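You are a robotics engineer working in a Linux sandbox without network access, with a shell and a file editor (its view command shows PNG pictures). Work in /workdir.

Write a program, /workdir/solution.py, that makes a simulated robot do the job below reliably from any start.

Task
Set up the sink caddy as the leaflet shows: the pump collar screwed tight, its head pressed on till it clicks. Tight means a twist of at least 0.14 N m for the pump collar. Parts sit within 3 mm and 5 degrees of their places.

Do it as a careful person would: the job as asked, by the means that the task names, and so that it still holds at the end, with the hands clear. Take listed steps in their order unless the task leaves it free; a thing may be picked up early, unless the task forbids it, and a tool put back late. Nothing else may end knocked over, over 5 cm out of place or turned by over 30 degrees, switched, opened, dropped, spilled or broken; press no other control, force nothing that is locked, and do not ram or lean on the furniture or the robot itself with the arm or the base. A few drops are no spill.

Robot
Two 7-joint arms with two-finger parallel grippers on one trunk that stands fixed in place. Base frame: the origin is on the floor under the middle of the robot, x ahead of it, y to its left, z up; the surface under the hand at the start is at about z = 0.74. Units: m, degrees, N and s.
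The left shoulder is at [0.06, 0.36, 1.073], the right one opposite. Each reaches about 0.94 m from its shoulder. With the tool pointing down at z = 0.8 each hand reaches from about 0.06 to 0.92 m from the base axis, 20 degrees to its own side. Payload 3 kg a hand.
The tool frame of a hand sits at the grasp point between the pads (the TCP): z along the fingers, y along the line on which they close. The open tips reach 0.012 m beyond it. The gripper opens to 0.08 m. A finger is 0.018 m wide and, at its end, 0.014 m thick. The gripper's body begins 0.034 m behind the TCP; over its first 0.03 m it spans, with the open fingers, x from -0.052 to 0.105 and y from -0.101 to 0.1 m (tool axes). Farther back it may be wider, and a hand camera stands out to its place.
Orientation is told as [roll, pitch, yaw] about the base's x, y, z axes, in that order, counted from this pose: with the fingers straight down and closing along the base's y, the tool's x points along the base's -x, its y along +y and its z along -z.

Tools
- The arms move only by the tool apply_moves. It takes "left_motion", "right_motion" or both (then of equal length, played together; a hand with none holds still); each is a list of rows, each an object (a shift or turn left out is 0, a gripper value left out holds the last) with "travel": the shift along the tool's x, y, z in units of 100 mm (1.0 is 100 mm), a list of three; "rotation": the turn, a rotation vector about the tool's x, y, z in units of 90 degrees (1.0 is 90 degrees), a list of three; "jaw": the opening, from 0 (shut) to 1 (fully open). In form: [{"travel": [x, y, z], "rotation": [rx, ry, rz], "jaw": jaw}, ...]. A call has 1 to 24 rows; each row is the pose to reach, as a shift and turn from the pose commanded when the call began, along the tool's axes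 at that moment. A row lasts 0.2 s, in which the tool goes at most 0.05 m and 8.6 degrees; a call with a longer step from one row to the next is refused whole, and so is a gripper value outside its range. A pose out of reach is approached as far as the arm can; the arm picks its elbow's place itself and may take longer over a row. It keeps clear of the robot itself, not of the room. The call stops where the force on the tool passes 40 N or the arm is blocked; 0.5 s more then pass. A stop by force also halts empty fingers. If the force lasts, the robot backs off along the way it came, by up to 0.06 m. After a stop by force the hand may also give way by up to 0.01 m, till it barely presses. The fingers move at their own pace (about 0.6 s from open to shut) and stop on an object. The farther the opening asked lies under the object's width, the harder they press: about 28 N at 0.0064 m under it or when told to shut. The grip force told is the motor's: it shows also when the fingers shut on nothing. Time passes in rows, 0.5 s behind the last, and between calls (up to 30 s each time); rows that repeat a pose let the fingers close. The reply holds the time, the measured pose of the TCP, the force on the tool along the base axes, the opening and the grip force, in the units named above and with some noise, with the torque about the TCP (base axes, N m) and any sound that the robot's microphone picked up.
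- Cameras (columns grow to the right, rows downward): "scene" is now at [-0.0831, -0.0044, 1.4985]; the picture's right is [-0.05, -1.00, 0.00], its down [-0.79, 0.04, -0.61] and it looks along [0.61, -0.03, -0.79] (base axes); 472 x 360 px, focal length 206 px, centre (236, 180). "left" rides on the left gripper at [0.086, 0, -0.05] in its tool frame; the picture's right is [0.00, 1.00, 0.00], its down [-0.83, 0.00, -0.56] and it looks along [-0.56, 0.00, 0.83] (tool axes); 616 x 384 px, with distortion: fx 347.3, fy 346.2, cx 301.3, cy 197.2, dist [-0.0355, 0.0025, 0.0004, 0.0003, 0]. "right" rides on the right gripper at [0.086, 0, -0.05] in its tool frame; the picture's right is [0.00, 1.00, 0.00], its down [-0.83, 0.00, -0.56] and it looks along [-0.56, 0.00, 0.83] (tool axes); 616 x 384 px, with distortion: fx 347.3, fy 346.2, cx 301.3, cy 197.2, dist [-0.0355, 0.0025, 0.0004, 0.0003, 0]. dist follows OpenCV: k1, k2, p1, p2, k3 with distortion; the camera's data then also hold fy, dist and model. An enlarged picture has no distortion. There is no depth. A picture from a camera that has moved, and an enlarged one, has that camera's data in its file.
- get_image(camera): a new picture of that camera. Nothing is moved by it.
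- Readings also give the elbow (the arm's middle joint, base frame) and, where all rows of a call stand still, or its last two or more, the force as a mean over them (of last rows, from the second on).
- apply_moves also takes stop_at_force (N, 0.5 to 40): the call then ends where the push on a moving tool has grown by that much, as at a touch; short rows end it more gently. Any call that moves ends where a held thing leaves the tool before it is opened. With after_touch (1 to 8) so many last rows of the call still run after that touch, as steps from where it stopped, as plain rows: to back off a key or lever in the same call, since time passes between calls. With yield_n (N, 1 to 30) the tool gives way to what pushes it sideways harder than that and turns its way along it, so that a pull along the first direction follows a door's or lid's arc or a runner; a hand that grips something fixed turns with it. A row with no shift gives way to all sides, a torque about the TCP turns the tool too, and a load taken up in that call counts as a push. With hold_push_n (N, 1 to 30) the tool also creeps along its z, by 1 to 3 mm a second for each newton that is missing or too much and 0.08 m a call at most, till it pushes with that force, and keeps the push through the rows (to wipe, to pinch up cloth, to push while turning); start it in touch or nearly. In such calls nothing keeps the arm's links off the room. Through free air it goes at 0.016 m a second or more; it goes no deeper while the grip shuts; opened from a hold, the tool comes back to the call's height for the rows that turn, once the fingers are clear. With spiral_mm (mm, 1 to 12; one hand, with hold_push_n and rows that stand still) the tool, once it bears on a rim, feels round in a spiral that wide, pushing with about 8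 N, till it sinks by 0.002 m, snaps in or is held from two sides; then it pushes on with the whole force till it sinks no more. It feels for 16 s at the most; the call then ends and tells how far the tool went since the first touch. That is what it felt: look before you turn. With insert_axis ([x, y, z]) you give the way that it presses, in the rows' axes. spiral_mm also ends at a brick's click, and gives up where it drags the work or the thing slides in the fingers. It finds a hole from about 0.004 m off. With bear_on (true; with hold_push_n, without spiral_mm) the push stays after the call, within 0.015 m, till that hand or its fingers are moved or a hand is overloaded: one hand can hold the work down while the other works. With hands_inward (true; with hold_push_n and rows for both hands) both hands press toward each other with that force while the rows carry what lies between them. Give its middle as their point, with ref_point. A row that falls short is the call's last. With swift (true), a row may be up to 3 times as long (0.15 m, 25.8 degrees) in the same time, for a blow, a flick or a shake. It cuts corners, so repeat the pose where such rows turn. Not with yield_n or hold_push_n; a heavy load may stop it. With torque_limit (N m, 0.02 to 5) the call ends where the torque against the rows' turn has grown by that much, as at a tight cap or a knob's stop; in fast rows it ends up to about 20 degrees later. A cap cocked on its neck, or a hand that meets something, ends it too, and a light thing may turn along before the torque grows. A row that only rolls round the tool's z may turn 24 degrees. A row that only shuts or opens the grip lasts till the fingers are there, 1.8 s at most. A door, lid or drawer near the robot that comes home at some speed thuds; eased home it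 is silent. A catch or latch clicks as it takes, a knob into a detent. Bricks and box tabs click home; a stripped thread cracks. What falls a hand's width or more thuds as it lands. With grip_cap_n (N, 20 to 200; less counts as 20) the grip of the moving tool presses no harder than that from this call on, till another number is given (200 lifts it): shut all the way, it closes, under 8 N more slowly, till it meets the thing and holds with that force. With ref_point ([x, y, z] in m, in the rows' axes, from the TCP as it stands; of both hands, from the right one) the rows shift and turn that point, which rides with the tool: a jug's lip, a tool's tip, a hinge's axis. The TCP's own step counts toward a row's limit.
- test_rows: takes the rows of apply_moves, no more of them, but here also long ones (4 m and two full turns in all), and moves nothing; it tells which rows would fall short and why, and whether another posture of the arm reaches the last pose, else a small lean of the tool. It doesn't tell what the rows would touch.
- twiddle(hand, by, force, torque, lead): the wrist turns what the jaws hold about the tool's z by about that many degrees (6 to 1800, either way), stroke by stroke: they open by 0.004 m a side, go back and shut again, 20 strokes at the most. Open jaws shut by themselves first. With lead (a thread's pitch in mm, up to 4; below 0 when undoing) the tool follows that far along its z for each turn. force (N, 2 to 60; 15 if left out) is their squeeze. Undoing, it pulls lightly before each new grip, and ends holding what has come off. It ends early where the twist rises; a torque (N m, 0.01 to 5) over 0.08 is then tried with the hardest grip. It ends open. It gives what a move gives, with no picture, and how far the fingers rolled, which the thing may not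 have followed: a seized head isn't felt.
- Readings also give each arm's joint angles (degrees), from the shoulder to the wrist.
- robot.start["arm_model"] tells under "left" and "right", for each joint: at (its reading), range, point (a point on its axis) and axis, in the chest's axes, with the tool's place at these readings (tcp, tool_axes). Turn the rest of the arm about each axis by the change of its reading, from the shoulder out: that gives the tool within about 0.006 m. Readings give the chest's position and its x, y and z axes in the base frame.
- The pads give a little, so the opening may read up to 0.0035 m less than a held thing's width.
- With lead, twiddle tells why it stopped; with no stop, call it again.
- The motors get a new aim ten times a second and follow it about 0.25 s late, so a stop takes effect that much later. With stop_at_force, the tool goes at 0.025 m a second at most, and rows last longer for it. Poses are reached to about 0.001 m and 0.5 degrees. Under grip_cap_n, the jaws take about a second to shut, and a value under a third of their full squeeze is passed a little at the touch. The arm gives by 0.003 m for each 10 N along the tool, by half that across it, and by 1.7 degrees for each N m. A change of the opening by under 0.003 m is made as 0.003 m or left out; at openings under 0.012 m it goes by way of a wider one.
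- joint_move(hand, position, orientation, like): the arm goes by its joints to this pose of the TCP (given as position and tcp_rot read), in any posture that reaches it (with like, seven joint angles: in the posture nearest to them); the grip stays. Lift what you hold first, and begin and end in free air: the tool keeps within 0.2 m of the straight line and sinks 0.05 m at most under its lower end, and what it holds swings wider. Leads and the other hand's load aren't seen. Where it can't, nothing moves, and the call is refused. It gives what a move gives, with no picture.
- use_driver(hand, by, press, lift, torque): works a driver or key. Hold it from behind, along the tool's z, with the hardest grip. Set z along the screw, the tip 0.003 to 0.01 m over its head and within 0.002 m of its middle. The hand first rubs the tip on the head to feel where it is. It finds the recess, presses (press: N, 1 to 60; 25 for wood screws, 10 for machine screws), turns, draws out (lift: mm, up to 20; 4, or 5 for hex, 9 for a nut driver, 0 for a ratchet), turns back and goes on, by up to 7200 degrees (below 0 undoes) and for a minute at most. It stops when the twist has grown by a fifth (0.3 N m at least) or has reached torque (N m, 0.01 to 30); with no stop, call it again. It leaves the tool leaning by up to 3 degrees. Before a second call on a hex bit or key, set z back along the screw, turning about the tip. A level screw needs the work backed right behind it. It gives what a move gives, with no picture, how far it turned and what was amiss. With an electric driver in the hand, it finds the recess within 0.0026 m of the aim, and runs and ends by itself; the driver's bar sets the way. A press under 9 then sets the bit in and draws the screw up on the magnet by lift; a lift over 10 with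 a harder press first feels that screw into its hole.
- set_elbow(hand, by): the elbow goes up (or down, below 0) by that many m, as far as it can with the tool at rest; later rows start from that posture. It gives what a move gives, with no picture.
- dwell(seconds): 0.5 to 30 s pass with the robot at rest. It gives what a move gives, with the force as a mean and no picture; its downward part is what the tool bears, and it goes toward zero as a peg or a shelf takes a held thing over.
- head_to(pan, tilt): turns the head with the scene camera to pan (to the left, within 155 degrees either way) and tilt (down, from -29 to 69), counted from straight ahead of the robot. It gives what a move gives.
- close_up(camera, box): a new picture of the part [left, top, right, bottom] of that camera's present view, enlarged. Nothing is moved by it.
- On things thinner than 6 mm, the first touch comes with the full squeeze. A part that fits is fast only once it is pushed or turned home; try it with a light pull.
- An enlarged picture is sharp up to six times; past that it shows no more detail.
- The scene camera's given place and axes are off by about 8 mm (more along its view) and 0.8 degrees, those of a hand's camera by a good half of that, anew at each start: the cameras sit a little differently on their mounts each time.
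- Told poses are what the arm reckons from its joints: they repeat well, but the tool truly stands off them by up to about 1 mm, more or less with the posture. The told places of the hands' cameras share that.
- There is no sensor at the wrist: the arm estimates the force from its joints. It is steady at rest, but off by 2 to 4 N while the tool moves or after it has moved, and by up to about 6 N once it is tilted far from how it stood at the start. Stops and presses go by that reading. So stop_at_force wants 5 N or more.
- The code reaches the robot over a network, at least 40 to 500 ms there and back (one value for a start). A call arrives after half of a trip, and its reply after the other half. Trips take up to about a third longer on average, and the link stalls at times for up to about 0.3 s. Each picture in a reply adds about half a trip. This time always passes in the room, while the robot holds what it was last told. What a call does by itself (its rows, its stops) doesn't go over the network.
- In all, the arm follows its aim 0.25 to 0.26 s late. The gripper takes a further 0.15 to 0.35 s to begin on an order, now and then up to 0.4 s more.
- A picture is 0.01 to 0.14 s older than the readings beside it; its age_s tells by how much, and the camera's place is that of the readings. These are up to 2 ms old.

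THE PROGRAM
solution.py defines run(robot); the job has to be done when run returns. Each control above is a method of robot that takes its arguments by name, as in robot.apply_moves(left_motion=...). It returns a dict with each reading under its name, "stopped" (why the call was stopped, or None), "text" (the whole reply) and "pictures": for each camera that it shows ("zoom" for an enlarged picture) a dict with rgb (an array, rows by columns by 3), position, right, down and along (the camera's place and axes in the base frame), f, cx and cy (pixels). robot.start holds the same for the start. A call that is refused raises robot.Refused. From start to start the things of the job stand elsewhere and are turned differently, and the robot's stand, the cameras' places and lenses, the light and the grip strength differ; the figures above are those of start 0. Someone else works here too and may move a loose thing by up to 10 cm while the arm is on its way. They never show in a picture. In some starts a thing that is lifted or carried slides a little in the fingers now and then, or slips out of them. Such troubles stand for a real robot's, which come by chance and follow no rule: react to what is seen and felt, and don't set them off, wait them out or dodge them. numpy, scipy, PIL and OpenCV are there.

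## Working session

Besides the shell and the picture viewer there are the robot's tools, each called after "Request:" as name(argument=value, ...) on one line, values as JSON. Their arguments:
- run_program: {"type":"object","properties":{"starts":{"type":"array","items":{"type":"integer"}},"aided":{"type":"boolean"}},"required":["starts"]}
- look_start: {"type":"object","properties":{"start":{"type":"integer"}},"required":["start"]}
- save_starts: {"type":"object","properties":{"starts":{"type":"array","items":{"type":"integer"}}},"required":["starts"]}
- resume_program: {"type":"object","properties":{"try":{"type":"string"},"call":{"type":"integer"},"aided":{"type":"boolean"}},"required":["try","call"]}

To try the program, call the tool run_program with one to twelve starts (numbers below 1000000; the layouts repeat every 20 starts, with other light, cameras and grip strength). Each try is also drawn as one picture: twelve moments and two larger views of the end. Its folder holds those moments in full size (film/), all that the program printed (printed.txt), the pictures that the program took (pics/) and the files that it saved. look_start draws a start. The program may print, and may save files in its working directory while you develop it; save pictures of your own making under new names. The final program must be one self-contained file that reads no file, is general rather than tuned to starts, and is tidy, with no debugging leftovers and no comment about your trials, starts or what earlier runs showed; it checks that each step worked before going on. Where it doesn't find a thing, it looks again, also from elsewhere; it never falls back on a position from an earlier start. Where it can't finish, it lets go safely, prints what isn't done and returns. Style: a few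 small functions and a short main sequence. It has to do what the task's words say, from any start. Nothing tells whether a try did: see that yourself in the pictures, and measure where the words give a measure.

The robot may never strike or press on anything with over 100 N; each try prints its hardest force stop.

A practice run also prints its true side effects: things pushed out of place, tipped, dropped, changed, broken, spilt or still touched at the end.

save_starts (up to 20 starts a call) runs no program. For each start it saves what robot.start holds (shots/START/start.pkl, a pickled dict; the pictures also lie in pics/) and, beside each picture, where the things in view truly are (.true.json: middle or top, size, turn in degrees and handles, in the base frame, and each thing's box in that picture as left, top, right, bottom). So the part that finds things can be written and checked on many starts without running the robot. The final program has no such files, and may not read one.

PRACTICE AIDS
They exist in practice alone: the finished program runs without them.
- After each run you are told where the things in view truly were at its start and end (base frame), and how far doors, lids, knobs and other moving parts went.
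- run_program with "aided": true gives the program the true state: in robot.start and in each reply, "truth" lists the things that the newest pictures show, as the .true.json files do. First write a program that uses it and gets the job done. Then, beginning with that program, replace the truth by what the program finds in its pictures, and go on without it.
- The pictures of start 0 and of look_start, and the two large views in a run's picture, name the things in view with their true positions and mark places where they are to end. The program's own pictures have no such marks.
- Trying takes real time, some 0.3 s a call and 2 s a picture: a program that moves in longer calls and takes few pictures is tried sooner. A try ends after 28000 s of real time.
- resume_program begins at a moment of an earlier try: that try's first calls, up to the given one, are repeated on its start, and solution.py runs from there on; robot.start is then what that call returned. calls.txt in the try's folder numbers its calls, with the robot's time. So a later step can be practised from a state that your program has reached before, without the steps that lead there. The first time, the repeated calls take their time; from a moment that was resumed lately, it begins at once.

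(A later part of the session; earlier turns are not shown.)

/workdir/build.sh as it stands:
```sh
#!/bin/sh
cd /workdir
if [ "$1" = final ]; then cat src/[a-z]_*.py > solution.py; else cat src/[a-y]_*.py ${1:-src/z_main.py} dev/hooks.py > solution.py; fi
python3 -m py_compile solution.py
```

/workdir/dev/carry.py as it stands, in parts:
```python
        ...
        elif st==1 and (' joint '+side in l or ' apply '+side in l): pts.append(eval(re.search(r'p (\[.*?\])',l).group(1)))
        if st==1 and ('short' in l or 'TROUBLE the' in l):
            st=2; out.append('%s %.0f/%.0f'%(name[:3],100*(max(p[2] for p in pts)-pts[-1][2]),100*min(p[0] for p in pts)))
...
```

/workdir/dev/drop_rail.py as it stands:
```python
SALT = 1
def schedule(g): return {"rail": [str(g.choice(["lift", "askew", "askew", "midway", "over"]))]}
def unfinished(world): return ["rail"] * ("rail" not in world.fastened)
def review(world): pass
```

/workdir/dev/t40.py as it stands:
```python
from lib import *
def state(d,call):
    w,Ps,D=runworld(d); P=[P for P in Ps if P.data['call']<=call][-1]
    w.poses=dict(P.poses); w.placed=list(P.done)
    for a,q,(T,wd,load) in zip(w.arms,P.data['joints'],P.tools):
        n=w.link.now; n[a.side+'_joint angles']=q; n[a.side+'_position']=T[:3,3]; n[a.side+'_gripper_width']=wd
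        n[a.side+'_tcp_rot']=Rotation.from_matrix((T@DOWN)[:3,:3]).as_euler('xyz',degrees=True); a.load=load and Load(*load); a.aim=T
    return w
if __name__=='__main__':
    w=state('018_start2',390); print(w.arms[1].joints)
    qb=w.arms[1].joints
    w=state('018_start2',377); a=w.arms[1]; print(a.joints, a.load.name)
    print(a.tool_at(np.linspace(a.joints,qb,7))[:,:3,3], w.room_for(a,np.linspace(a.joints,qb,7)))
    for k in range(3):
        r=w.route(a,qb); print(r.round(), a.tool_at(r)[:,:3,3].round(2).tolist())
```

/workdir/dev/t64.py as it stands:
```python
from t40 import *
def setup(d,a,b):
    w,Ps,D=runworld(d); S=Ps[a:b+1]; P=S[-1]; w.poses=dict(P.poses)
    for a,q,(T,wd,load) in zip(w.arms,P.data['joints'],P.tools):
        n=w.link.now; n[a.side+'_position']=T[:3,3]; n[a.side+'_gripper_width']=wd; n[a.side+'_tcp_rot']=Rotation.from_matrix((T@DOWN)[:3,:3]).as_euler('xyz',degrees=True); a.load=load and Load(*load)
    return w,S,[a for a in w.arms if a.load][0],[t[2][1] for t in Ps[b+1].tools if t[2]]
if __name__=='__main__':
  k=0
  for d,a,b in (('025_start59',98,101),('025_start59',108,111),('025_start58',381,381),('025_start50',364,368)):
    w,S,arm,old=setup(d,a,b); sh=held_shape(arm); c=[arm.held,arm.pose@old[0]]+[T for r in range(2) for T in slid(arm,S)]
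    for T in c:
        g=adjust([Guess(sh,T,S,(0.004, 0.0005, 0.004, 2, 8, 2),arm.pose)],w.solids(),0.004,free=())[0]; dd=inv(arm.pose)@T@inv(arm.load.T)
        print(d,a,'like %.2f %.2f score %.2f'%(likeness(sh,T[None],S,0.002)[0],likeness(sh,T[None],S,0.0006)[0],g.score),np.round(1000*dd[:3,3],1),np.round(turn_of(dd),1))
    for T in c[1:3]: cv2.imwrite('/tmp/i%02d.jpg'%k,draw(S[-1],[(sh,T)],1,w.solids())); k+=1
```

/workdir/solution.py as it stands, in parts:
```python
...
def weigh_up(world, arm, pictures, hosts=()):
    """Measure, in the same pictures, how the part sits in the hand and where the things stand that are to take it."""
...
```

```bash
cd /workdir; ./build.sh; cat dev/drops.py dev/drop_rail.py >> solution.py; python3 -m py_compile solution.py; cd dev; export OPENBLAS_NUM_THREADS=1; cat > t67.py <<'E'
from t64 import *
for rep in range(6):
    w,S,arm,old=setup('025_start50',364,368); T0=arm.load.T; weigh_up(w,arm,S,['caddy']); print(np.round(err('rail',T0,arm.load.T),1),end=' ')
E
python3 t67.py
```

```text
[11.1 10.7] [11.1 10.7] [11.2 10.7] [11.1 10.7] [11.1 10.7] [11.1 10.7] 
```

Request:
run_program(starts=[0,1,2,3,4,5,6,7,8,9,10,11], aided=true)

```text
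start 0: the program ran to its end; ended at 650 s after 310 calls; force stops 0; side effects: none; picture: runs/026_start0/film.png
truly, at the start (base frame, m): sink caddy middle [0.568, -0.198, 0.757], turned -83.0 degrees; cloth rail middle [0.605, 0.23, 0.822], turned 0.0 degrees; drip grid middle [0.387, 0.215, 0.761], turned -160.0 degrees; pink scourer middle [0.505, 0.245, 0.797], turned -90.0 degrees; brush cup middle [0.418, 0.068, 0.759], turned 46.0 degrees; palm brush middle [0.654, 0.26, 0.778], turned -122.0 degrees; amber bottle middle [0.515, 0.048, 0.801], turned 81.0 degrees; pump collar middle [0.705, 0.049, 0.756], turned 158.0 degrees; pump head middle [0.46, -0.072, 0.752], turned -1.0 degrees; caddy parts board middle [0.535, 0.15, 0.789], turned -90.0 degrees; caddy leaflet middle [0.842, -0.09, 0.873], turned -83.0 degrees
truly, at the end (base frame, m): sink caddy middle [0.568, -0.198, 0.757], turned -83.0 degrees; cloth rail middle [0.618, -0.192, 0.824], turned -174.0 degrees; drip grid middle [0.387, 0.215, 0.761], turned -160.0 degrees; pink scourer middle [0.505, 0.245, 0.797], turned -90.0 degrees; brush cup middle [0.418, 0.068, 0.759], turned 46.0 degrees; palm brush middle [0.654, 0.26, 0.778], turned -122.0 degrees; amber bottle middle [0.515, 0.048, 0.801], turned 81.0 degrees; pump collar middle [0.705, 0.049, 0.756], turned 158.0 degrees; pump head middle [0.46, -0.072, 0.752], turned -1.0 degrees
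the rail slipped out of the fingers

start 1: the program ran to its end; ended at 742 s after 347 calls; force stops 0; side effects: none; picture: runs/026_start1/film.png
truly, at the start (base frame, m): sink caddy middle [0.648, -0.238, 0.757], turned -98.0 degrees; cloth rail middle [0.72, 0.237, 0.822], turned -9.0 degrees; drip grid middle [0.656, 0.34, 0.773], turned 180.0 degrees; pink scourer middle [0.623, 0.267, 0.797], turned -99.0 degrees; brush cup middle [0.494, 0.007, 0.759], turned -2.0 degrees; palm brush middle [0.649, 0.04, 0.79], turned -178.0 degrees; amber bottle middle [0.521, 0.249, 0.794], turned -28.0 degrees; pump collar middle [0.746, -0.252, 0.756], turned -119.0 degrees; pump head middle [0.705, 0.033, 0.763], turned 171.0 degrees; caddy parts board middle [0.638, 0.169, 0.789], turned -99.0 degrees
truly, at the end (base frame, m): sink caddy middle [0.648, -0.238, 0.757], turned -98.0 degrees; cloth rail middle [0.697, -0.245, 0.824], turned 173.0 degrees; drip grid middle [0.656, 0.34, 0.773], turned 180.0 degrees; pink scourer middle [0.623, 0.267, 0.797], turned -98.0 degrees; brush cup middle [0.494, 0.007, 0.759], turned -2.0 degrees; palm brush middle [0.649, 0.04, 0.79], turned -178.0 degrees; amber bottle middle [0.521, 0.249, 0.794], turned -28.0 degrees; pump collar middle [0.746, -0.252, 0.756], turned -119.0 degrees; pump head middle [0.705, 0.033, 0.763], turned 171.0 degrees
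the rail slipped out of the fingers
the rail was not found

start 2: the program ran to its end; ended at 600 s after 265 calls; force stops 0; side effects: none; picture: runs/026_start2/film.png
truly, at the start (base frame, m): sink caddy middle [0.579, -0.226, 0.757], turned -100.0 degrees; cloth rail middle [0.655, 0.23, 0.822], turned 0.0 degrees; drip grid middle [0.498, 0.317, 0.773], turned -107.0 degrees; pink scourer middle [0.555, 0.245, 0.797], turned -90.0 degrees; brush cup middle [0.567, 0.098, 0.771], turned 34.0 degrees; palm brush middle [0.714, -0.1, 0.778], turned 101.0 degrees; amber bottle middle [0.45, 0.026, 0.789], turned 55.0 degrees; pump collar middle [0.753, 0.229, 0.756], turned -130.0 degrees; pump head middle [0.455, 0.149, 0.751], turned -92.0 degrees; caddy parts board middle [0.585, 0.15, 0.789], turned -90.0 degrees; caddy leaflet middle [0.89, -0.079, 0.873], turned -88.0 degrees
truly, at the end (base frame, m): sink caddy middle [0.579, -0.226, 0.757], turned -100.0 degrees; cloth rail middle [0.628, -0.234, 0.824], turned -10.0 degrees; drip grid middle [0.498, 0.317, 0.773], turned -107.0 degrees; pink scourer middle [0.555, 0.245, 0.797], turned -90.0 degrees; brush cup middle [0.567, 0.098, 0.771], turned 34.0 degrees; palm brush middle [0.714, -0.1, 0.778], turned 101.0 degrees; amber bottle middle [0.45, 0.026, 0.789], turned 55.0 degrees; pump collar middle [0.753, 0.229, 0.756], turned -130.0 degrees; pump head middle [0.455, 0.149, 0.751], turned -92.0 degrees
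the rail slipped out of the fingers

start 3: the program ran to its end; ended at 802 s after 355 calls; force stops 0; side effects: none; picture: runs/026_start3/film.png
truly, at the start (base frame, m): sink caddy middle [0.616, -0.156, 0.757], turned -90.0 degrees; cloth rail middle [0.655, 0.28, 0.822], turned 0.0 degrees; drip grid middle [0.723, 0.224, 0.761], turned -53.0 degrees; pink scourer middle [0.555, 0.295, 0.797], turned -90.0 degrees; brush cup middle [0.48, -0.046, 0.759], turned 19.0 degrees; palm brush middle [0.432, 0.368, 0.761], turned 84.0 degrees; amber bottle middle [0.576, 0.128, 0.801], turned 95.0 degrees; pump collar middle [0.643, 0.142, 0.767], turned 143.0 degrees; pump head middle [0.474, 0.107, 0.751], turned 63.0 degrees; caddy parts board middle [0.585, 0.2, 0.789], turned -90.0 degrees
truly, at the end (base frame, m): sink caddy middle [0.616, -0.156, 0.757], turned -90.0 degrees; cloth rail middle [0.666, -0.156, 0.824], turned -179.0 degrees; drip grid middle [0.723, 0.224, 0.761], turned -53.0 degrees; pink scourer middle [0.555, 0.295, 0.797], turned -90.0 degrees; brush cup middle [0.48, -0.046, 0.759], turned 19.0 degrees; palm brush middle [0.432, 0.368, 0.761], turned 84.0 degrees; amber bottle middle [0.481, -0.249, 0.789], turned 180.0 degrees; pump collar middle [0.643, 0.142, 0.767], turned 144.0 degrees; pump head middle [0.474, 0.106, 0.751], turned 59.0 degrees
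the rail slipped out of the fingers

start 4: the program ran to its end; ended at 619 s after 309 calls; force stops 0; side effects: none; picture: runs/026_start4/film.png
truly, at the start (base frame, m): sink caddy middle [0.605, -0.21, 0.757], turned -90.0 degrees; cloth rail middle [0.655, 0.23, 0.822], turned 0.0 degrees; drip grid middle [0.511, 0.356, 0.772], turned -30.0 degrees; pink scourer middle [0.555, 0.245, 0.797], turned -90.0 degrees; brush cup middle [0.444, 0.049, 0.759], turned -57.0 degrees; palm brush middle [0.514, 0.147, 0.79], turned -34.0 degrees; amber bottle middle [0.75, 0.005, 0.766], turned -69.0 degrees; pump collar middle [0.49, -0.079, 0.756], turned -48.0 degrees; pump head middle [0.71, 0.191, 0.751], turned 93.0 degrees; caddy parts board middle [0.585, 0.15, 0.789], turned -90.0 degrees; caddy leaflet middle [0.897, -0.053, 0.873], turned -91.0 degrees
truly, at the end (base frame, m): sink caddy middle [0.605, -0.21, 0.757], turned -90.0 degrees; cloth rail middle [0.655, -0.21, 0.824], turned 0.0 degrees; drip grid middle [0.511, 0.356, 0.772], turned -30.0 degrees; pink scourer middle [0.555, 0.245, 0.797], turned -90.0 degrees; brush cup middle [0.444, 0.049, 0.759], turned -57.0 degrees; palm brush middle [0.514, 0.147, 0.79], turned -34.0 degrees; amber bottle middle [0.75, 0.005, 0.766], turned -69.0 degrees; pump collar middle [0.49, -0.079, 0.756], turned -48.0 degrees; pump head middle [0.71, 0.191, 0.751], turned 93.0 degrees
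the leaflet was not found
the rail slipped out of the fingers

start 5: the program ran to its end; ended at 537 s after 265 calls; force stops 0; side effects: none; picture: runs/026_start5/film.png
truly, at the start (base frame, m): sink caddy middle [0.594, -0.216, 0.757], turned -83.0 degrees; cloth rail middle [0.655, 0.23, 0.822], turned 0.0 degrees; drip grid middle [0.44, 0.249, 0.761], turned 48.0 degrees; pink scourer middle [0.555, 0.245, 0.797], turned -90.0 degrees; brush cup middle [0.512, -0.017, 0.771], turned -63.0 degrees; palm brush middle [0.424, 0.146, 0.762], turned -84.0 degrees; amber bottle middle [0.725, 0.026, 0.789], turned 134.0 degrees; pump collar middle [0.707, 0.306, 0.756], turned -71.0 degrees; pump head middle [0.717, 0.159, 0.751], turned -22.0 degrees; caddy parts board middle [0.585, 0.15, 0.789], turned -90.0 degrees; caddy leaflet middle [0.887, -0.079, 0.873], turned -88.0 degrees
truly, at the end (base frame, m): sink caddy middle [0.594, -0.216, 0.757], turned -83.0 degrees; cloth rail middle [0.644, -0.21, 0.824], turned 7.0 degrees; drip grid middle [0.44, 0.249, 0.761], turned 48.0 degrees; pink scourer middle [0.555, 0.245, 0.797], turned -90.0 degrees; brush cup middle [0.512, -0.017, 0.771], turned -63.0 degrees; palm brush middle [0.424, 0.146, 0.762], turned -84.0 degrees; amber bottle middle [0.725, 0.026, 0.789], turned 134.0 degrees; pump collar middle [0.707, 0.306, 0.756], turned -71.0 degrees; pump head middle [0.717, 0.159, 0.751], turned -22.0 degrees
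the rail slipped out of the fingers

start 6: the program ran to its end; ended at 551 s after 261 calls; force stops 0; side effects: none; picture: runs/026_start6/film.png
truly, at the start (base frame, m): sink caddy middle [0.559, -0.135, 0.757], turned -108.0 degrees; cloth rail middle [0.605, 0.33, 0.822], turned 0.0 degrees; drip grid middle [0.516, 0.512, 0.761], turned 111.0 degrees; pink scourer middle [0.505, 0.345, 0.797], turned -90.0 degrees; brush cup middle [0.402, 0.202, 0.759], turned -156.0 degrees; palm brush middle [0.564, 0.44, 0.79], turned -93.0 degrees; amber bottle middle [0.618, 0.084, 0.801], turned 45.0 degrees; pump collar middle [0.528, 0.058, 0.767], turned -87.0 degrees; pump head middle [0.627, 0.171, 0.763], turned 91.0 degrees; caddy parts board middle [0.535, 0.25, 0.789], turned -90.0 degrees; caddy leaflet middle [0.863, 0.019, 0.873], turned -92.0 degrees
truly, at the end (base frame, m): sink caddy middle [0.559, -0.135, 0.757], turned -108.0 degrees; cloth rail middle [0.606, -0.151, 0.824], turned -18.0 degrees; drip grid middle [0.516, 0.512, 0.761], turned 111.0 degrees; pink scourer middle [0.505, 0.345, 0.797], turned -90.0 degrees; brush cup middle [0.402, 0.202, 0.759], turned -156.0 degrees; palm brush middle [0.564, 0.44, 0.79], turned -93.0 degrees; amber bottle middle [0.618, 0.084, 0.801], turned 45.0 degrees; pump collar middle [0.528, 0.058, 0.767], turned -87.0 degrees; pump head middle [0.627, 0.171, 0.763], turned 91.0 degrees
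the rail slipped out of the fingers

start 7: the program ran to its end; ended at 2287 s after 781 calls; force stops 0; side effects: none; picture: runs/026_start7/film.png
truly, at the start (base frame, m): sink caddy middle [0.562, -0.172, 0.757], turned -59.0 degrees; cloth rail middle [0.605, 0.28, 0.822], turned 0.0 degrees; drip grid middle [0.657, 0.132, 0.768], turned -62.0 degrees; pink scourer middle [0.505, 0.295, 0.797], turned -90.0 degrees; brush cup middle [0.649, 0.045, 0.765], turned -70.0 degrees; palm brush middle [0.447, 0.14, 0.79], turned -56.0 degrees; amber bottle middle [0.674, 0.296, 0.789], turned -69.0 degrees; pump collar middle [0.672, 0.209, 0.756], turned 74.0 degrees; pump head middle [0.52, 0.067, 0.763], turned -57.0 degrees; caddy parts board middle [0.535, 0.2, 0.789], turned -90.0 degrees; caddy leaflet middle [0.835, -0.056, 0.873], turned -88.0 degrees
truly, at the end (base frame, m): sink caddy middle [0.562, -0.172, 0.757], turned -59.0 degrees; cloth rail middle [0.591, 0.126, 0.822], turned 1.0 degrees; drip grid middle [0.657, 0.132, 0.768], turned -62.0 degrees; pink scourer middle [0.505, 0.295, 0.797], turned -90.0 degrees; brush cup middle [0.649, 0.045, 0.765], turned -70.0 degrees; palm brush middle [0.447, 0.14, 0.79], turned -56.0 degrees; amber bottle middle [0.674, 0.296, 0.789], turned -69.0 degrees; pump collar middle [0.672, 0.209, 0.756], turned 74.0 degrees; pump head middle [0.52, 0.067, 0.763], turned -57.0 degrees
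the rail slipped out of the fingers
the rail was not found
the rail was not found
the rail was not found
the rail was not found
the rail was not found
the rail was not found
the rail was not found
not done: rail

start 8: the program ran to its end; ended at 537 s after 270 calls; force stops 0; side effects: none; picture: runs/026_start8/film.png
truly, at the start (base frame, m): sink caddy middle [0.52, -0.232, 0.757], turned -81.0 degrees; cloth rail middle [0.555, 0.23, 0.822], turned 0.0 degrees; drip grid middle [0.364, 0.359, 0.768], turned -106.0 degrees; pink scourer middle [0.455, 0.245, 0.797], turned -90.0 degrees; brush cup middle [0.473, 0.379, 0.759], turned -82.0 degrees; palm brush middle [0.613, 0.277, 0.778], turned -107.0 degrees; amber bottle middle [0.512, 0.038, 0.801], turned -126.0 degrees; pump collar middle [0.631, 0.061, 0.755], turned -36.0 degrees; pump head middle [0.621, -0.063, 0.751], turned 72.0 degrees; caddy parts board middle [0.485, 0.15, 0.789], turned -90.0 degrees; caddy leaflet middle [0.795, -0.094, 0.873], turned -87.0 degrees
truly, at the end (base frame, m): sink caddy middle [0.52, -0.232, 0.757], turned -81.0 degrees; cloth rail middle [0.569, -0.224, 0.824], turned 9.0 degrees; drip grid middle [0.364, 0.359, 0.768], turned -106.0 degrees; pink scourer middle [0.455, 0.245, 0.797], turned -90.0 degrees; brush cup middle [0.473, 0.379, 0.759], turned -82.0 degrees; palm brush middle [0.613, 0.277, 0.778], turned -107.0 degrees; amber bottle middle [0.512, 0.038, 0.801], turned -126.0 degrees; pump collar middle [0.631, 0.061, 0.755], turned -36.0 degrees; pump head middle [0.621, -0.063, 0.751], turned 72.0 degrees
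the rail slipped out of the fingers

start 9: the program ran to its end; ended at 1181 s after 517 calls; force stops 0; side effects: none; picture: runs/026_start9/film.png
truly, at the start (base frame, m): sink caddy middle [0.681, -0.11, 0.757], turned -93.0 degrees; cloth rail middle [0.755, 0.33, 0.822], turned 0.0 degrees; drip grid middle [0.596, 0.472, 0.767], turned 119.0 degrees; pink scourer middle [0.655, 0.345, 0.797], turned -90.0 degrees; brush cup middle [0.582, 0.193, 0.767], turned 47.0 degrees; palm brush middle [0.722, 0.118, 0.79], turned 76.0 degrees; amber bottle middle [0.845, 0.363, 0.789], turned -173.0 degrees; pump collar middle [0.816, 0.041, 0.756], turned 71.0 degrees; pump head middle [0.804, 0.153, 0.751], turned -121.0 degrees; caddy parts board middle [0.685, 0.25, 0.789], turned -90.0 degrees
truly, at the end (base frame, m): sink caddy middle [0.681, -0.11, 0.757], turned -93.0 degrees; cloth rail middle [0.731, -0.112, 0.824], turned 177.0 degrees; drip grid middle [0.596, 0.472, 0.767], turned 119.0 degrees; pink scourer middle [0.655, 0.345, 0.797], turned -90.0 degrees; brush cup middle [0.582, 0.193, 0.767], turned 47.0 degrees; palm brush middle [0.722, 0.118, 0.79], turned 76.0 degrees; amber bottle middle [0.845, 0.363, 0.789], turned -173.0 degrees; pump collar middle [0.823, 0.033, 0.757], turned -8.0 degrees; pump head middle [0.804, 0.153, 0.751], turned -121.0 degrees
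the rail slipped out of the fingers
the rail slipped out of the fingers

start 10: the program ran to its end; ended at 645 s after 280 calls; force stops 0; side effects: none; picture: runs/026_start10/film.png
truly, at the start (base frame, m): sink caddy middle [0.564, -0.109, 0.757], turned -92.0 degrees; cloth rail middle [0.605, 0.33, 0.822], turned 0.0 degrees; drip grid middle [0.393, 0.281, 0.761], turned -74.0 degrees; pink scourer middle [0.505, 0.345, 0.797], turned -90.0 degrees; brush cup middle [0.517, 0.413, 0.771], turned -138.0 degrees; palm brush middle [0.45, -0.005, 0.778], turned 5.0 degrees; amber bottle middle [0.69, 0.037, 0.766], turned -31.0 degrees; pump collar middle [0.657, 0.2, 0.756], turned 71.0 degrees; pump head middle [0.427, 0.094, 0.751], turned -161.0 degrees; caddy parts board middle [0.535, 0.25, 0.789], turned -90.0 degrees; caddy leaflet middle [0.846, 0.011, 0.873], turned -95.0 degrees
truly, at the end (base frame, m): sink caddy middle [0.564, -0.109, 0.757], turned -92.0 degrees; cloth rail middle [0.614, -0.111, 0.824], turned -2.0 degrees; drip grid middle [0.393, 0.281, 0.761], turned -74.0 degrees; pink scourer middle [0.505, 0.345, 0.797], turned -90.0 degrees; brush cup middle [0.517, 0.413, 0.771], turned -138.0 degrees; palm brush middle [0.45, -0.005, 0.778], turned 5.0 degrees; amber bottle middle [0.69, 0.037, 0.766], turned -31.0 degrees; pump collar middle [0.657, 0.2, 0.756], turned 71.0 degrees; pump head middle [0.427, 0.094, 0.751], turned -161.0 degrees
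the rail slipped out of the fingers

start 11: the program ran to its end; ended at 1299 s after 479 calls; force stops 0; side effects: none; picture: runs/026_start11/film.png
truly, at the start (base frame, m): sink caddy middle [0.564, -0.227, 0.757], turned -95.0 degrees; cloth rail middle [0.605, 0.23, 0.822], turned 0.0 degrees; drip grid middle [0.528, 0.325, 0.773], turned -131.0 degrees; pink scourer middle [0.505, 0.245, 0.797], turned -90.0 degrees; brush cup middle [0.413, 0.209, 0.759], turned -74.0 degrees; palm brush middle [0.664, 0.274, 0.778], turned -38.0 degrees; amber bottle middle [0.406, 0.082, 0.789], turned -8.0 degrees; pump collar middle [0.405, 0.282, 0.754], turned -109.0 degrees; pump head middle [0.441, -0.091, 0.751], turned 140.0 degrees; caddy parts board middle [0.535, 0.15, 0.789], turned -90.0 degrees; caddy leaflet middle [0.84, -0.103, 0.873], turned -99.0 degrees
truly, at the end (base frame, m): sink caddy middle [0.564, -0.227, 0.757], turned -95.0 degrees; cloth rail middle [0.559, 0.115, 0.756], turned -164.0 degrees; drip grid middle [0.528, 0.325, 0.773], turned -131.0 degrees; pink scourer middle [0.505, 0.245, 0.797], turned -90.0 degrees; brush cup middle [0.413, 0.209, 0.759], turned -74.0 degrees; palm brush middle [0.661, 0.348, 0.762], turned -7.0 degrees; amber bottle middle [0.406, 0.082, 0.789], turned -8.0 degrees; pump collar middle [0.405, 0.282, 0.754], turned -109.0 degrees; pump head middle [0.441, -0.091, 0.751], turned 140.0 degrees
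the rail slipped out of the fingers
the rail was not found
the fingers did not get the rail
the fingers did not get the rail
the fingers did not get the rail
the fingers did not get the rail
the fingers did not get the rail
the fingers did not get the rail
not done: rail
```

```bash
cd /workdir; for s in 0 1 2 3 4 5 6 7 8 9 10 11; do echo -n "== $s: "; grep -E "DROP|PLAN|TROUBLE|HOME|short" runs/026_start$s/log.txt | sed -e 's/, /,/g' -e 's/^ *[0-9.]* //' -e 's/rail //g' -e 's/TROUBLE the/!/' -e 's/PLAN //' -e 's/ w 8 tilt//' -e 's/slipped out of the fingers/slip/' | cut -c1-70 | head -14 | tr '\n' ';'; echo; done
```

```text
== 0: #130 left 0/0 insert  3s;#141 DROP askew;#146 ! slip;#213 left 23/75 hand over [0.55,0.05] 35s;#255 right 14/15 insert  3s;#287 short 0.3;#306 HOME True [0.3,0.3,0.1] [0.2,0.0,-0.1];#310 HOME True [0.3,0.3,0.1] [0.2,0.0,-0.1];
== 1: #126 right 30/30 insert  3s;#138 DROP askew;#143 ! slip;#216 ! was not found;#218 ! was not found;#280 left 61/45 insert  1s;#327 short 0.2;#344 HOME True [-0.4,0.0,-0.4] [-0.2,0.1,0.1];#347 HOME True [-0.4,0.0,-0.4] [-0.2,0.1,0.1];
== 2: #125 left 15/15 insert  3s;#136 DROP lift;#140 ! slip;#199 right 15/15 insert  2s;#242 short 0.2;#262 HOME True [-0.3,0.4,-0.2] [0.4,-0.0,-0.1];#265 HOME True [-0.3,0.4,-0.2] [0.4,-0.0,-0.1];
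== 3: #130 left 0/0 insert  3s;#141 DROP midway;#146 ! slip;#227 bottle right w 50 tilt 0/0 set down [0.481,-0.25] 3s;#227 bottle right w 50 tilt 0/0 set down [0.481,-0.25] 9s;#249 short bottle 1.3;#260 left 1/90 hand over [0.55,0.05] 36s;#302 right 2/0 insert  3s;#332 short -0.2;#351 HOME True [0.2,0.1,0.0] [0.1,0.0,-0.1];#355 HOME True [0.2,0.1,0.0] [0.1,0.0,-0.1];
== 4: #56 ! leaflet was not found;#151 left 15/15 insert  3s;#162 DROP lift;#166 ! slip;#224 left 15/15 insert  2s;#263 short 22.3;#287 short -0.5;#305 HOME True [0.2,0.1,-0.4] [0.2,-0.0,-0.0];#309 HOME True [0.2,0.1,-0.4] [0.2,-0.0,-0.0];
== 5: #124 left 15/15 insert  3s;#135 DROP lift;#139 ! slip;#205 left 15/15 insert  3s;#245 short -0.4;#261 HOME True [0.4,0.1,-0.2] [0.2,-0.2,0.0];#265 HOME True [0.4,0.1,-0.2] [0.2,-0.2,0.0];
== 6: #124 left 0/0 insert  3s;#139 DROP over;#143 ! slip;#191 right 0/0 insert  2s;#236 short 1.2;#257 HOME True [0.4,1.1,0.1] [0.9,-0.4,0.0];#261 HOME True [0.4,1.1,0.1] [0.9,-0.4,0.0];
== 7: #130 left 0/0 insert  3s;#141 DROP midway;#147 ! slip;#232 ! was not found;#242 ! was not found;#315 ! was not found;#336 ! was not found;#423 ! was not found;#424 ! was not found;#504 ! was not found;#515 ! was not found;#601 ! was not found;#603 ! was not found;#692 ! was not found;
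== 8: #127 right 0/0 insert  3s;#139 DROP lift;#143 ! slip;#205 right 0/0 insert  3s;#248 short 0.7;#267 HOME True [-0.6,0.4,0.1] [0.3,0.4,-0.1];#270 HOME True [-0.6,0.4,0.1] [0.3,0.4,-0.1];
== 9: #131 left 15/15 insert  3s;#143 DROP midway;#149 ! slip;#239 left 7/60 set down [0.671,-0.3963] 32s;#260 short -2.3;#282 right 16/75 hand over [0.45,0.15] 46s;#296 ! slip;#375 right w 0 tilt 0/0 shove [0.6703,-0.1485] 6s;#403 right w 0 tilt 0/0 shove [0.6816,-0.1736] 3s;#423 right 6/84 hand over [0.45,-0.05] 61s;#465 left 15/14 insert  3s;#495 short -0.0;#513 HOME True [0.3,0.1,-0.2] [0.0,0.0,-0.2];#517 HOME True [0.3,0.1,-0.2] [0.0,0.0,-0.2];
== 10: #126 left 0/0 insert  3s;#137 DROP lift;#141 ! slip;#190 left 0/0 insert  3s;#233 short -0.3;#251 HOME True [0.5,2.4,-0.2] [-1.8,-0.2,-0.1];#276 HOME True [0.1,0.4,-0.2] [0.6,0.2,-0.1];#276 HOME True [0.1,0.4,-0.2] [0.6,0.2,-0.1];
== 11: #122 right 15/15 insert  3s;#134 DROP askew;#139 ! slip;#204 ! was not found;#213 ! was not found;#267 left 38/90 hand over [0.45,0.15] 25s;#303 ! fingers did not get the rail;#314 left 90/90 hand over [0.55,0.05] 36s;#336 ! fingers did not get the rail;#347 left 90/91 hand over [0.55,0.05] 41s;#368 ! fingers did not get the rail;#380 left 91/91 hand over [0.55,0.05] 41s;#402 ! fingers did not get the rail;#413 left 91/91 hand over [0.55,0.05] 38s;
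```

```bash
cd /workdir; cat > dev/p.sh <<'E'
#!/bin/sh
awk -v a=$2 -v b=$3 '{n=substr($2,2)+0; if(n>=a&&n<=b)print}' /workdir/runs/$1/log.txt | grep -E "${4:-.}" | sed -e 's/, /,/g' -e 's/  */ /g' -e 's/^ *[0-9.]* //' | cut -c1-${5:-135}
E
chmod +x dev/p.sh; dev/p.sh 026_start11 267 304; echo; dev/p.sh 026_start9 282 297 
```

```text
#267 joint l 0 p [0.3001,0.3798,1.1801] F [2.7,-0.4,2.8] w 0.0799 0.1 
#267 PLAN rail left w 8 tilt 38/90 hand over [0.45,0.15] 25s
#268 apply l 1 jaw p [0.3003,0.3797,1.1801] F [2.7,-0.3,3.0] w 0.0207 0.1 
#269 joint l 0 p [0.4888,0.351,1.123] F [1.5,0.1,3.0] w 0.0207 0.1 
#270 joint l 0 p [0.6081,0.2953,0.8684] F [-0.6,0.5,2.5] w 0.0207 0.0 
#272 fit rail 93-93 0.51 d [-0.2,-0.2,-0.0] [-0.3,0.1,0.1] at [0.5695,0.2136,0.7862] lean 128.0
#273 apply l 2 p [0.5948,0.2973,0.8522] F [1.6,-2.5,3.1] w 0.0207 0.1 
#274 apply l 2 {'stop_at_force': 8} p [0.565,0.3023,0.8134] F [2.3,0.2,3.0] w 0.0207 0.0 
#275 apply l 1 jaw p [0.565,0.3022,0.8134] F [2.1,0.3,3.1] w 0.0065 38.6 
#277 apply l 5 p [0.5648,0.3022,0.8885] F [0.9,1.4,-0.1] w 0.0065 38.7 
#279 fit rail 94-94 0.61 d [-0.6,0.1,0.4] [0.1,0.3,0.0] at [0.5687,0.2138,0.861] lean 128.4
#280 joint l 0 p [0.5655,0.3023,0.9482] F [1.1,0.9,1.9] w 0.0065 39.1 
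#281 joint l 0 p [0.4945,0.1676,0.9588] F [1.0,1.8,2.3] w 0.0065 39.0 
#282 joint l 0 p [0.5235,0.2036,0.9699] F [2.5,0.1,2.2] w 0.0065 38.7 
#285 joint r 0 p [0.4714,-0.3028,1.1637] F [-1.8,-0.1,0.5] w 0.0211 0.0 
#286 joint r 0 p [0.4747,0.0149,1.1355] F [-1.2,-1.4,2.1] w 0.0211 0.1 
#290 joint r 0 p [0.592,0.0525,1.0945] F [-1.7,-0.4,-0.2] w 0.0211 0.2 
#293 fit rail 95-99 0.32 d [1.2,-2.0,-1.4] [0.4,-0.0,0.6] at [0.4514,0.1483,0.9886] lean 0.8
#293 fit rail 95-99 0.30 d [-0.7,1.4,-0.1] [-2.1,-1.3,0.4] at [0.4528,0.1461,0.973] lean 4.4
#294 apply r 1 jaw p [0.591,0.0522,1.0949] F [-1.2,-0.5,0.3] w 0.0211 0.0 
#295 joint r 0 p [0.4518,0.1468,1.1239] F [-0.9,-0.9,1.4] w 0.0211 0.1 
#297 fit rail 100-100 0.46 d [0.0,-0.1,0.0] [-0.1,-0.0,-0.3] at [0.4515,0.1483,0.9886] lean 0.7
#297 fit rail 100-100 0.15 d [0.3,-1.1,-0.0] [0.4,-0.1,1.1] at [0.4888,0.0682,0.761] lean 82.7
#297 fit rail 100-100 0.28 d [0.2,-0.9,0.0] [0.0,-0.1,1.9] at [0.3963,0.2186,0.7809] lean 85.6
#297 fit rail 100-100 0.27 d [-0.2,-0.0,0.1] [1.3,0.3,-0.8] at [0.401,0.0479,0.7651] lean 96.7
#297 find rail 0.27 [0.401,0.0479,0.7651] lean 97
#298 apply r 2 p [0.4519,0.1468,1.1041] F [-1.9,-0.8,1.3] w 0.0211 0.0 
#299 apply r 2 {'stop_at_force': 8} p [0.452,0.1473,1.054] F [-0.6,-0.4,1.0] w 0.0211 0.0 
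#300 apply r 1 jaw p [0.452,0.1472,1.0542] F [-0.9,0.5,-0.1] w 0.0 30.4 
#302 apply r 1 jaw p [0.452,0.1472,1.0541] F [-0.9,0.5,-0.2] w 0.0211 0.2 
#303 apply r 5 p [0.4519,0.1469,1.1239] F [-1.1,-0.5,0.4] w 0.0211 0.0 
#303 TROUBLE the fingers did not get the rail
#304 apply l 2 {'stop_at_force': 20} p [0.5231,0.2027,0.9898] F [2.9,1.6,1.9] w 0.0065 38.9 

#282 joint r 0 p [0.2999,-0.5002,1.1502] F [-0.9,-0.6,1.6] w 0.0799 0.1 
#282 PLAN rail right w 8 tilt 16/75 hand over [0.45,0.15] 46s
#283 apply r 1 jaw p [0.3,-0.4999,1.1502] F [-0.5,-0.6,1.4] w 0.0212 0.0 
#284 joint r 0 p [0.5652,-0.5241,1.0873] F [-0.9,-1.1,1.2] w 0.0212 0.1 
#285 joint r 0 p [0.762,-0.4166,0.8243] F [1.1,-2.2,-0.4] w 0.0212 0.0 
#287 fit rail 88-88 0.59 d [-0.2,0.5,-0.0] [-0.1,-0.3,0.1] at [0.6707,-0.4329,0.7433] lean 90.7
#288 apply r 2 p [0.7617,-0.4208,0.8056] F [0.0,0.3,0.3] w 0.0212 0.0 
#289 apply r 2 {'stop_at_force': 8} p [0.7609,-0.4351,0.7576] F [-0.5,-0.6,2.0] w 0.0212 0.0 
#290 apply r 1 jaw p [0.7608,-0.435,0.7575] F [-0.6,-0.6,2.0] w 0.0067 29.2 
#292 apply r 5 p [0.7607,-0.4344,0.8319] F [-1.2,-1.3,0.5] w 0.0067 28.7 
#294 fit rail 89-89 0.39 d [-0.1,-0.5,-0.4] [0.4,0.2,0.2] at [0.6706,-0.4329,0.8169] lean 90.3
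#295 joint r 0 p [0.612,-0.1366,0.8906] F [-2.4,1.2,0.5] w 0.0 20.8 the held thing left the tool {'heard': 'thud'}
#296 TROUBLE the rail slipped out of the fingers
#297 apply r 1 jaw p [0.6142,-0.1366,0.8915] F [-0.4,-1.6,1.8] w 0.0211 0.1 
```

```bash
cd /workdir; ls; wc -l src/*.py; cat build.sh; cp -r src bak/src8; ls runs | tail -15
```

```text
__pycache__
bak
build.sh
dev
m.png
pics
runs
shots
solution.py
src
start0
   277 src/a_geometry.py
    62 src/b_models.py
   278 src/c_vision.py
   357 src/d_arms.py
   135 src/e_finding.py
   338 src/f_planning.py
   196 src/g_looking.py
   315 src/h_actions.py
    97 src/z_main.py
  2055 total
#!/bin/sh
cd /workdir
if [ "$1" = final ]; then cat src/[a-z]_*.py > solution.py; else cat src/[a-y]_*.py ${1:-src/z_main.py} dev/hooks.py > solution.py; fi
python3 -m py_compile solution.py
025_start57
025_start58
025_start59
026_start0
026_start1
026_start10
026_start11
026_start2
026_start3
026_start4
026_start5
026_start6
026_start7
026_start8
026_start9
```

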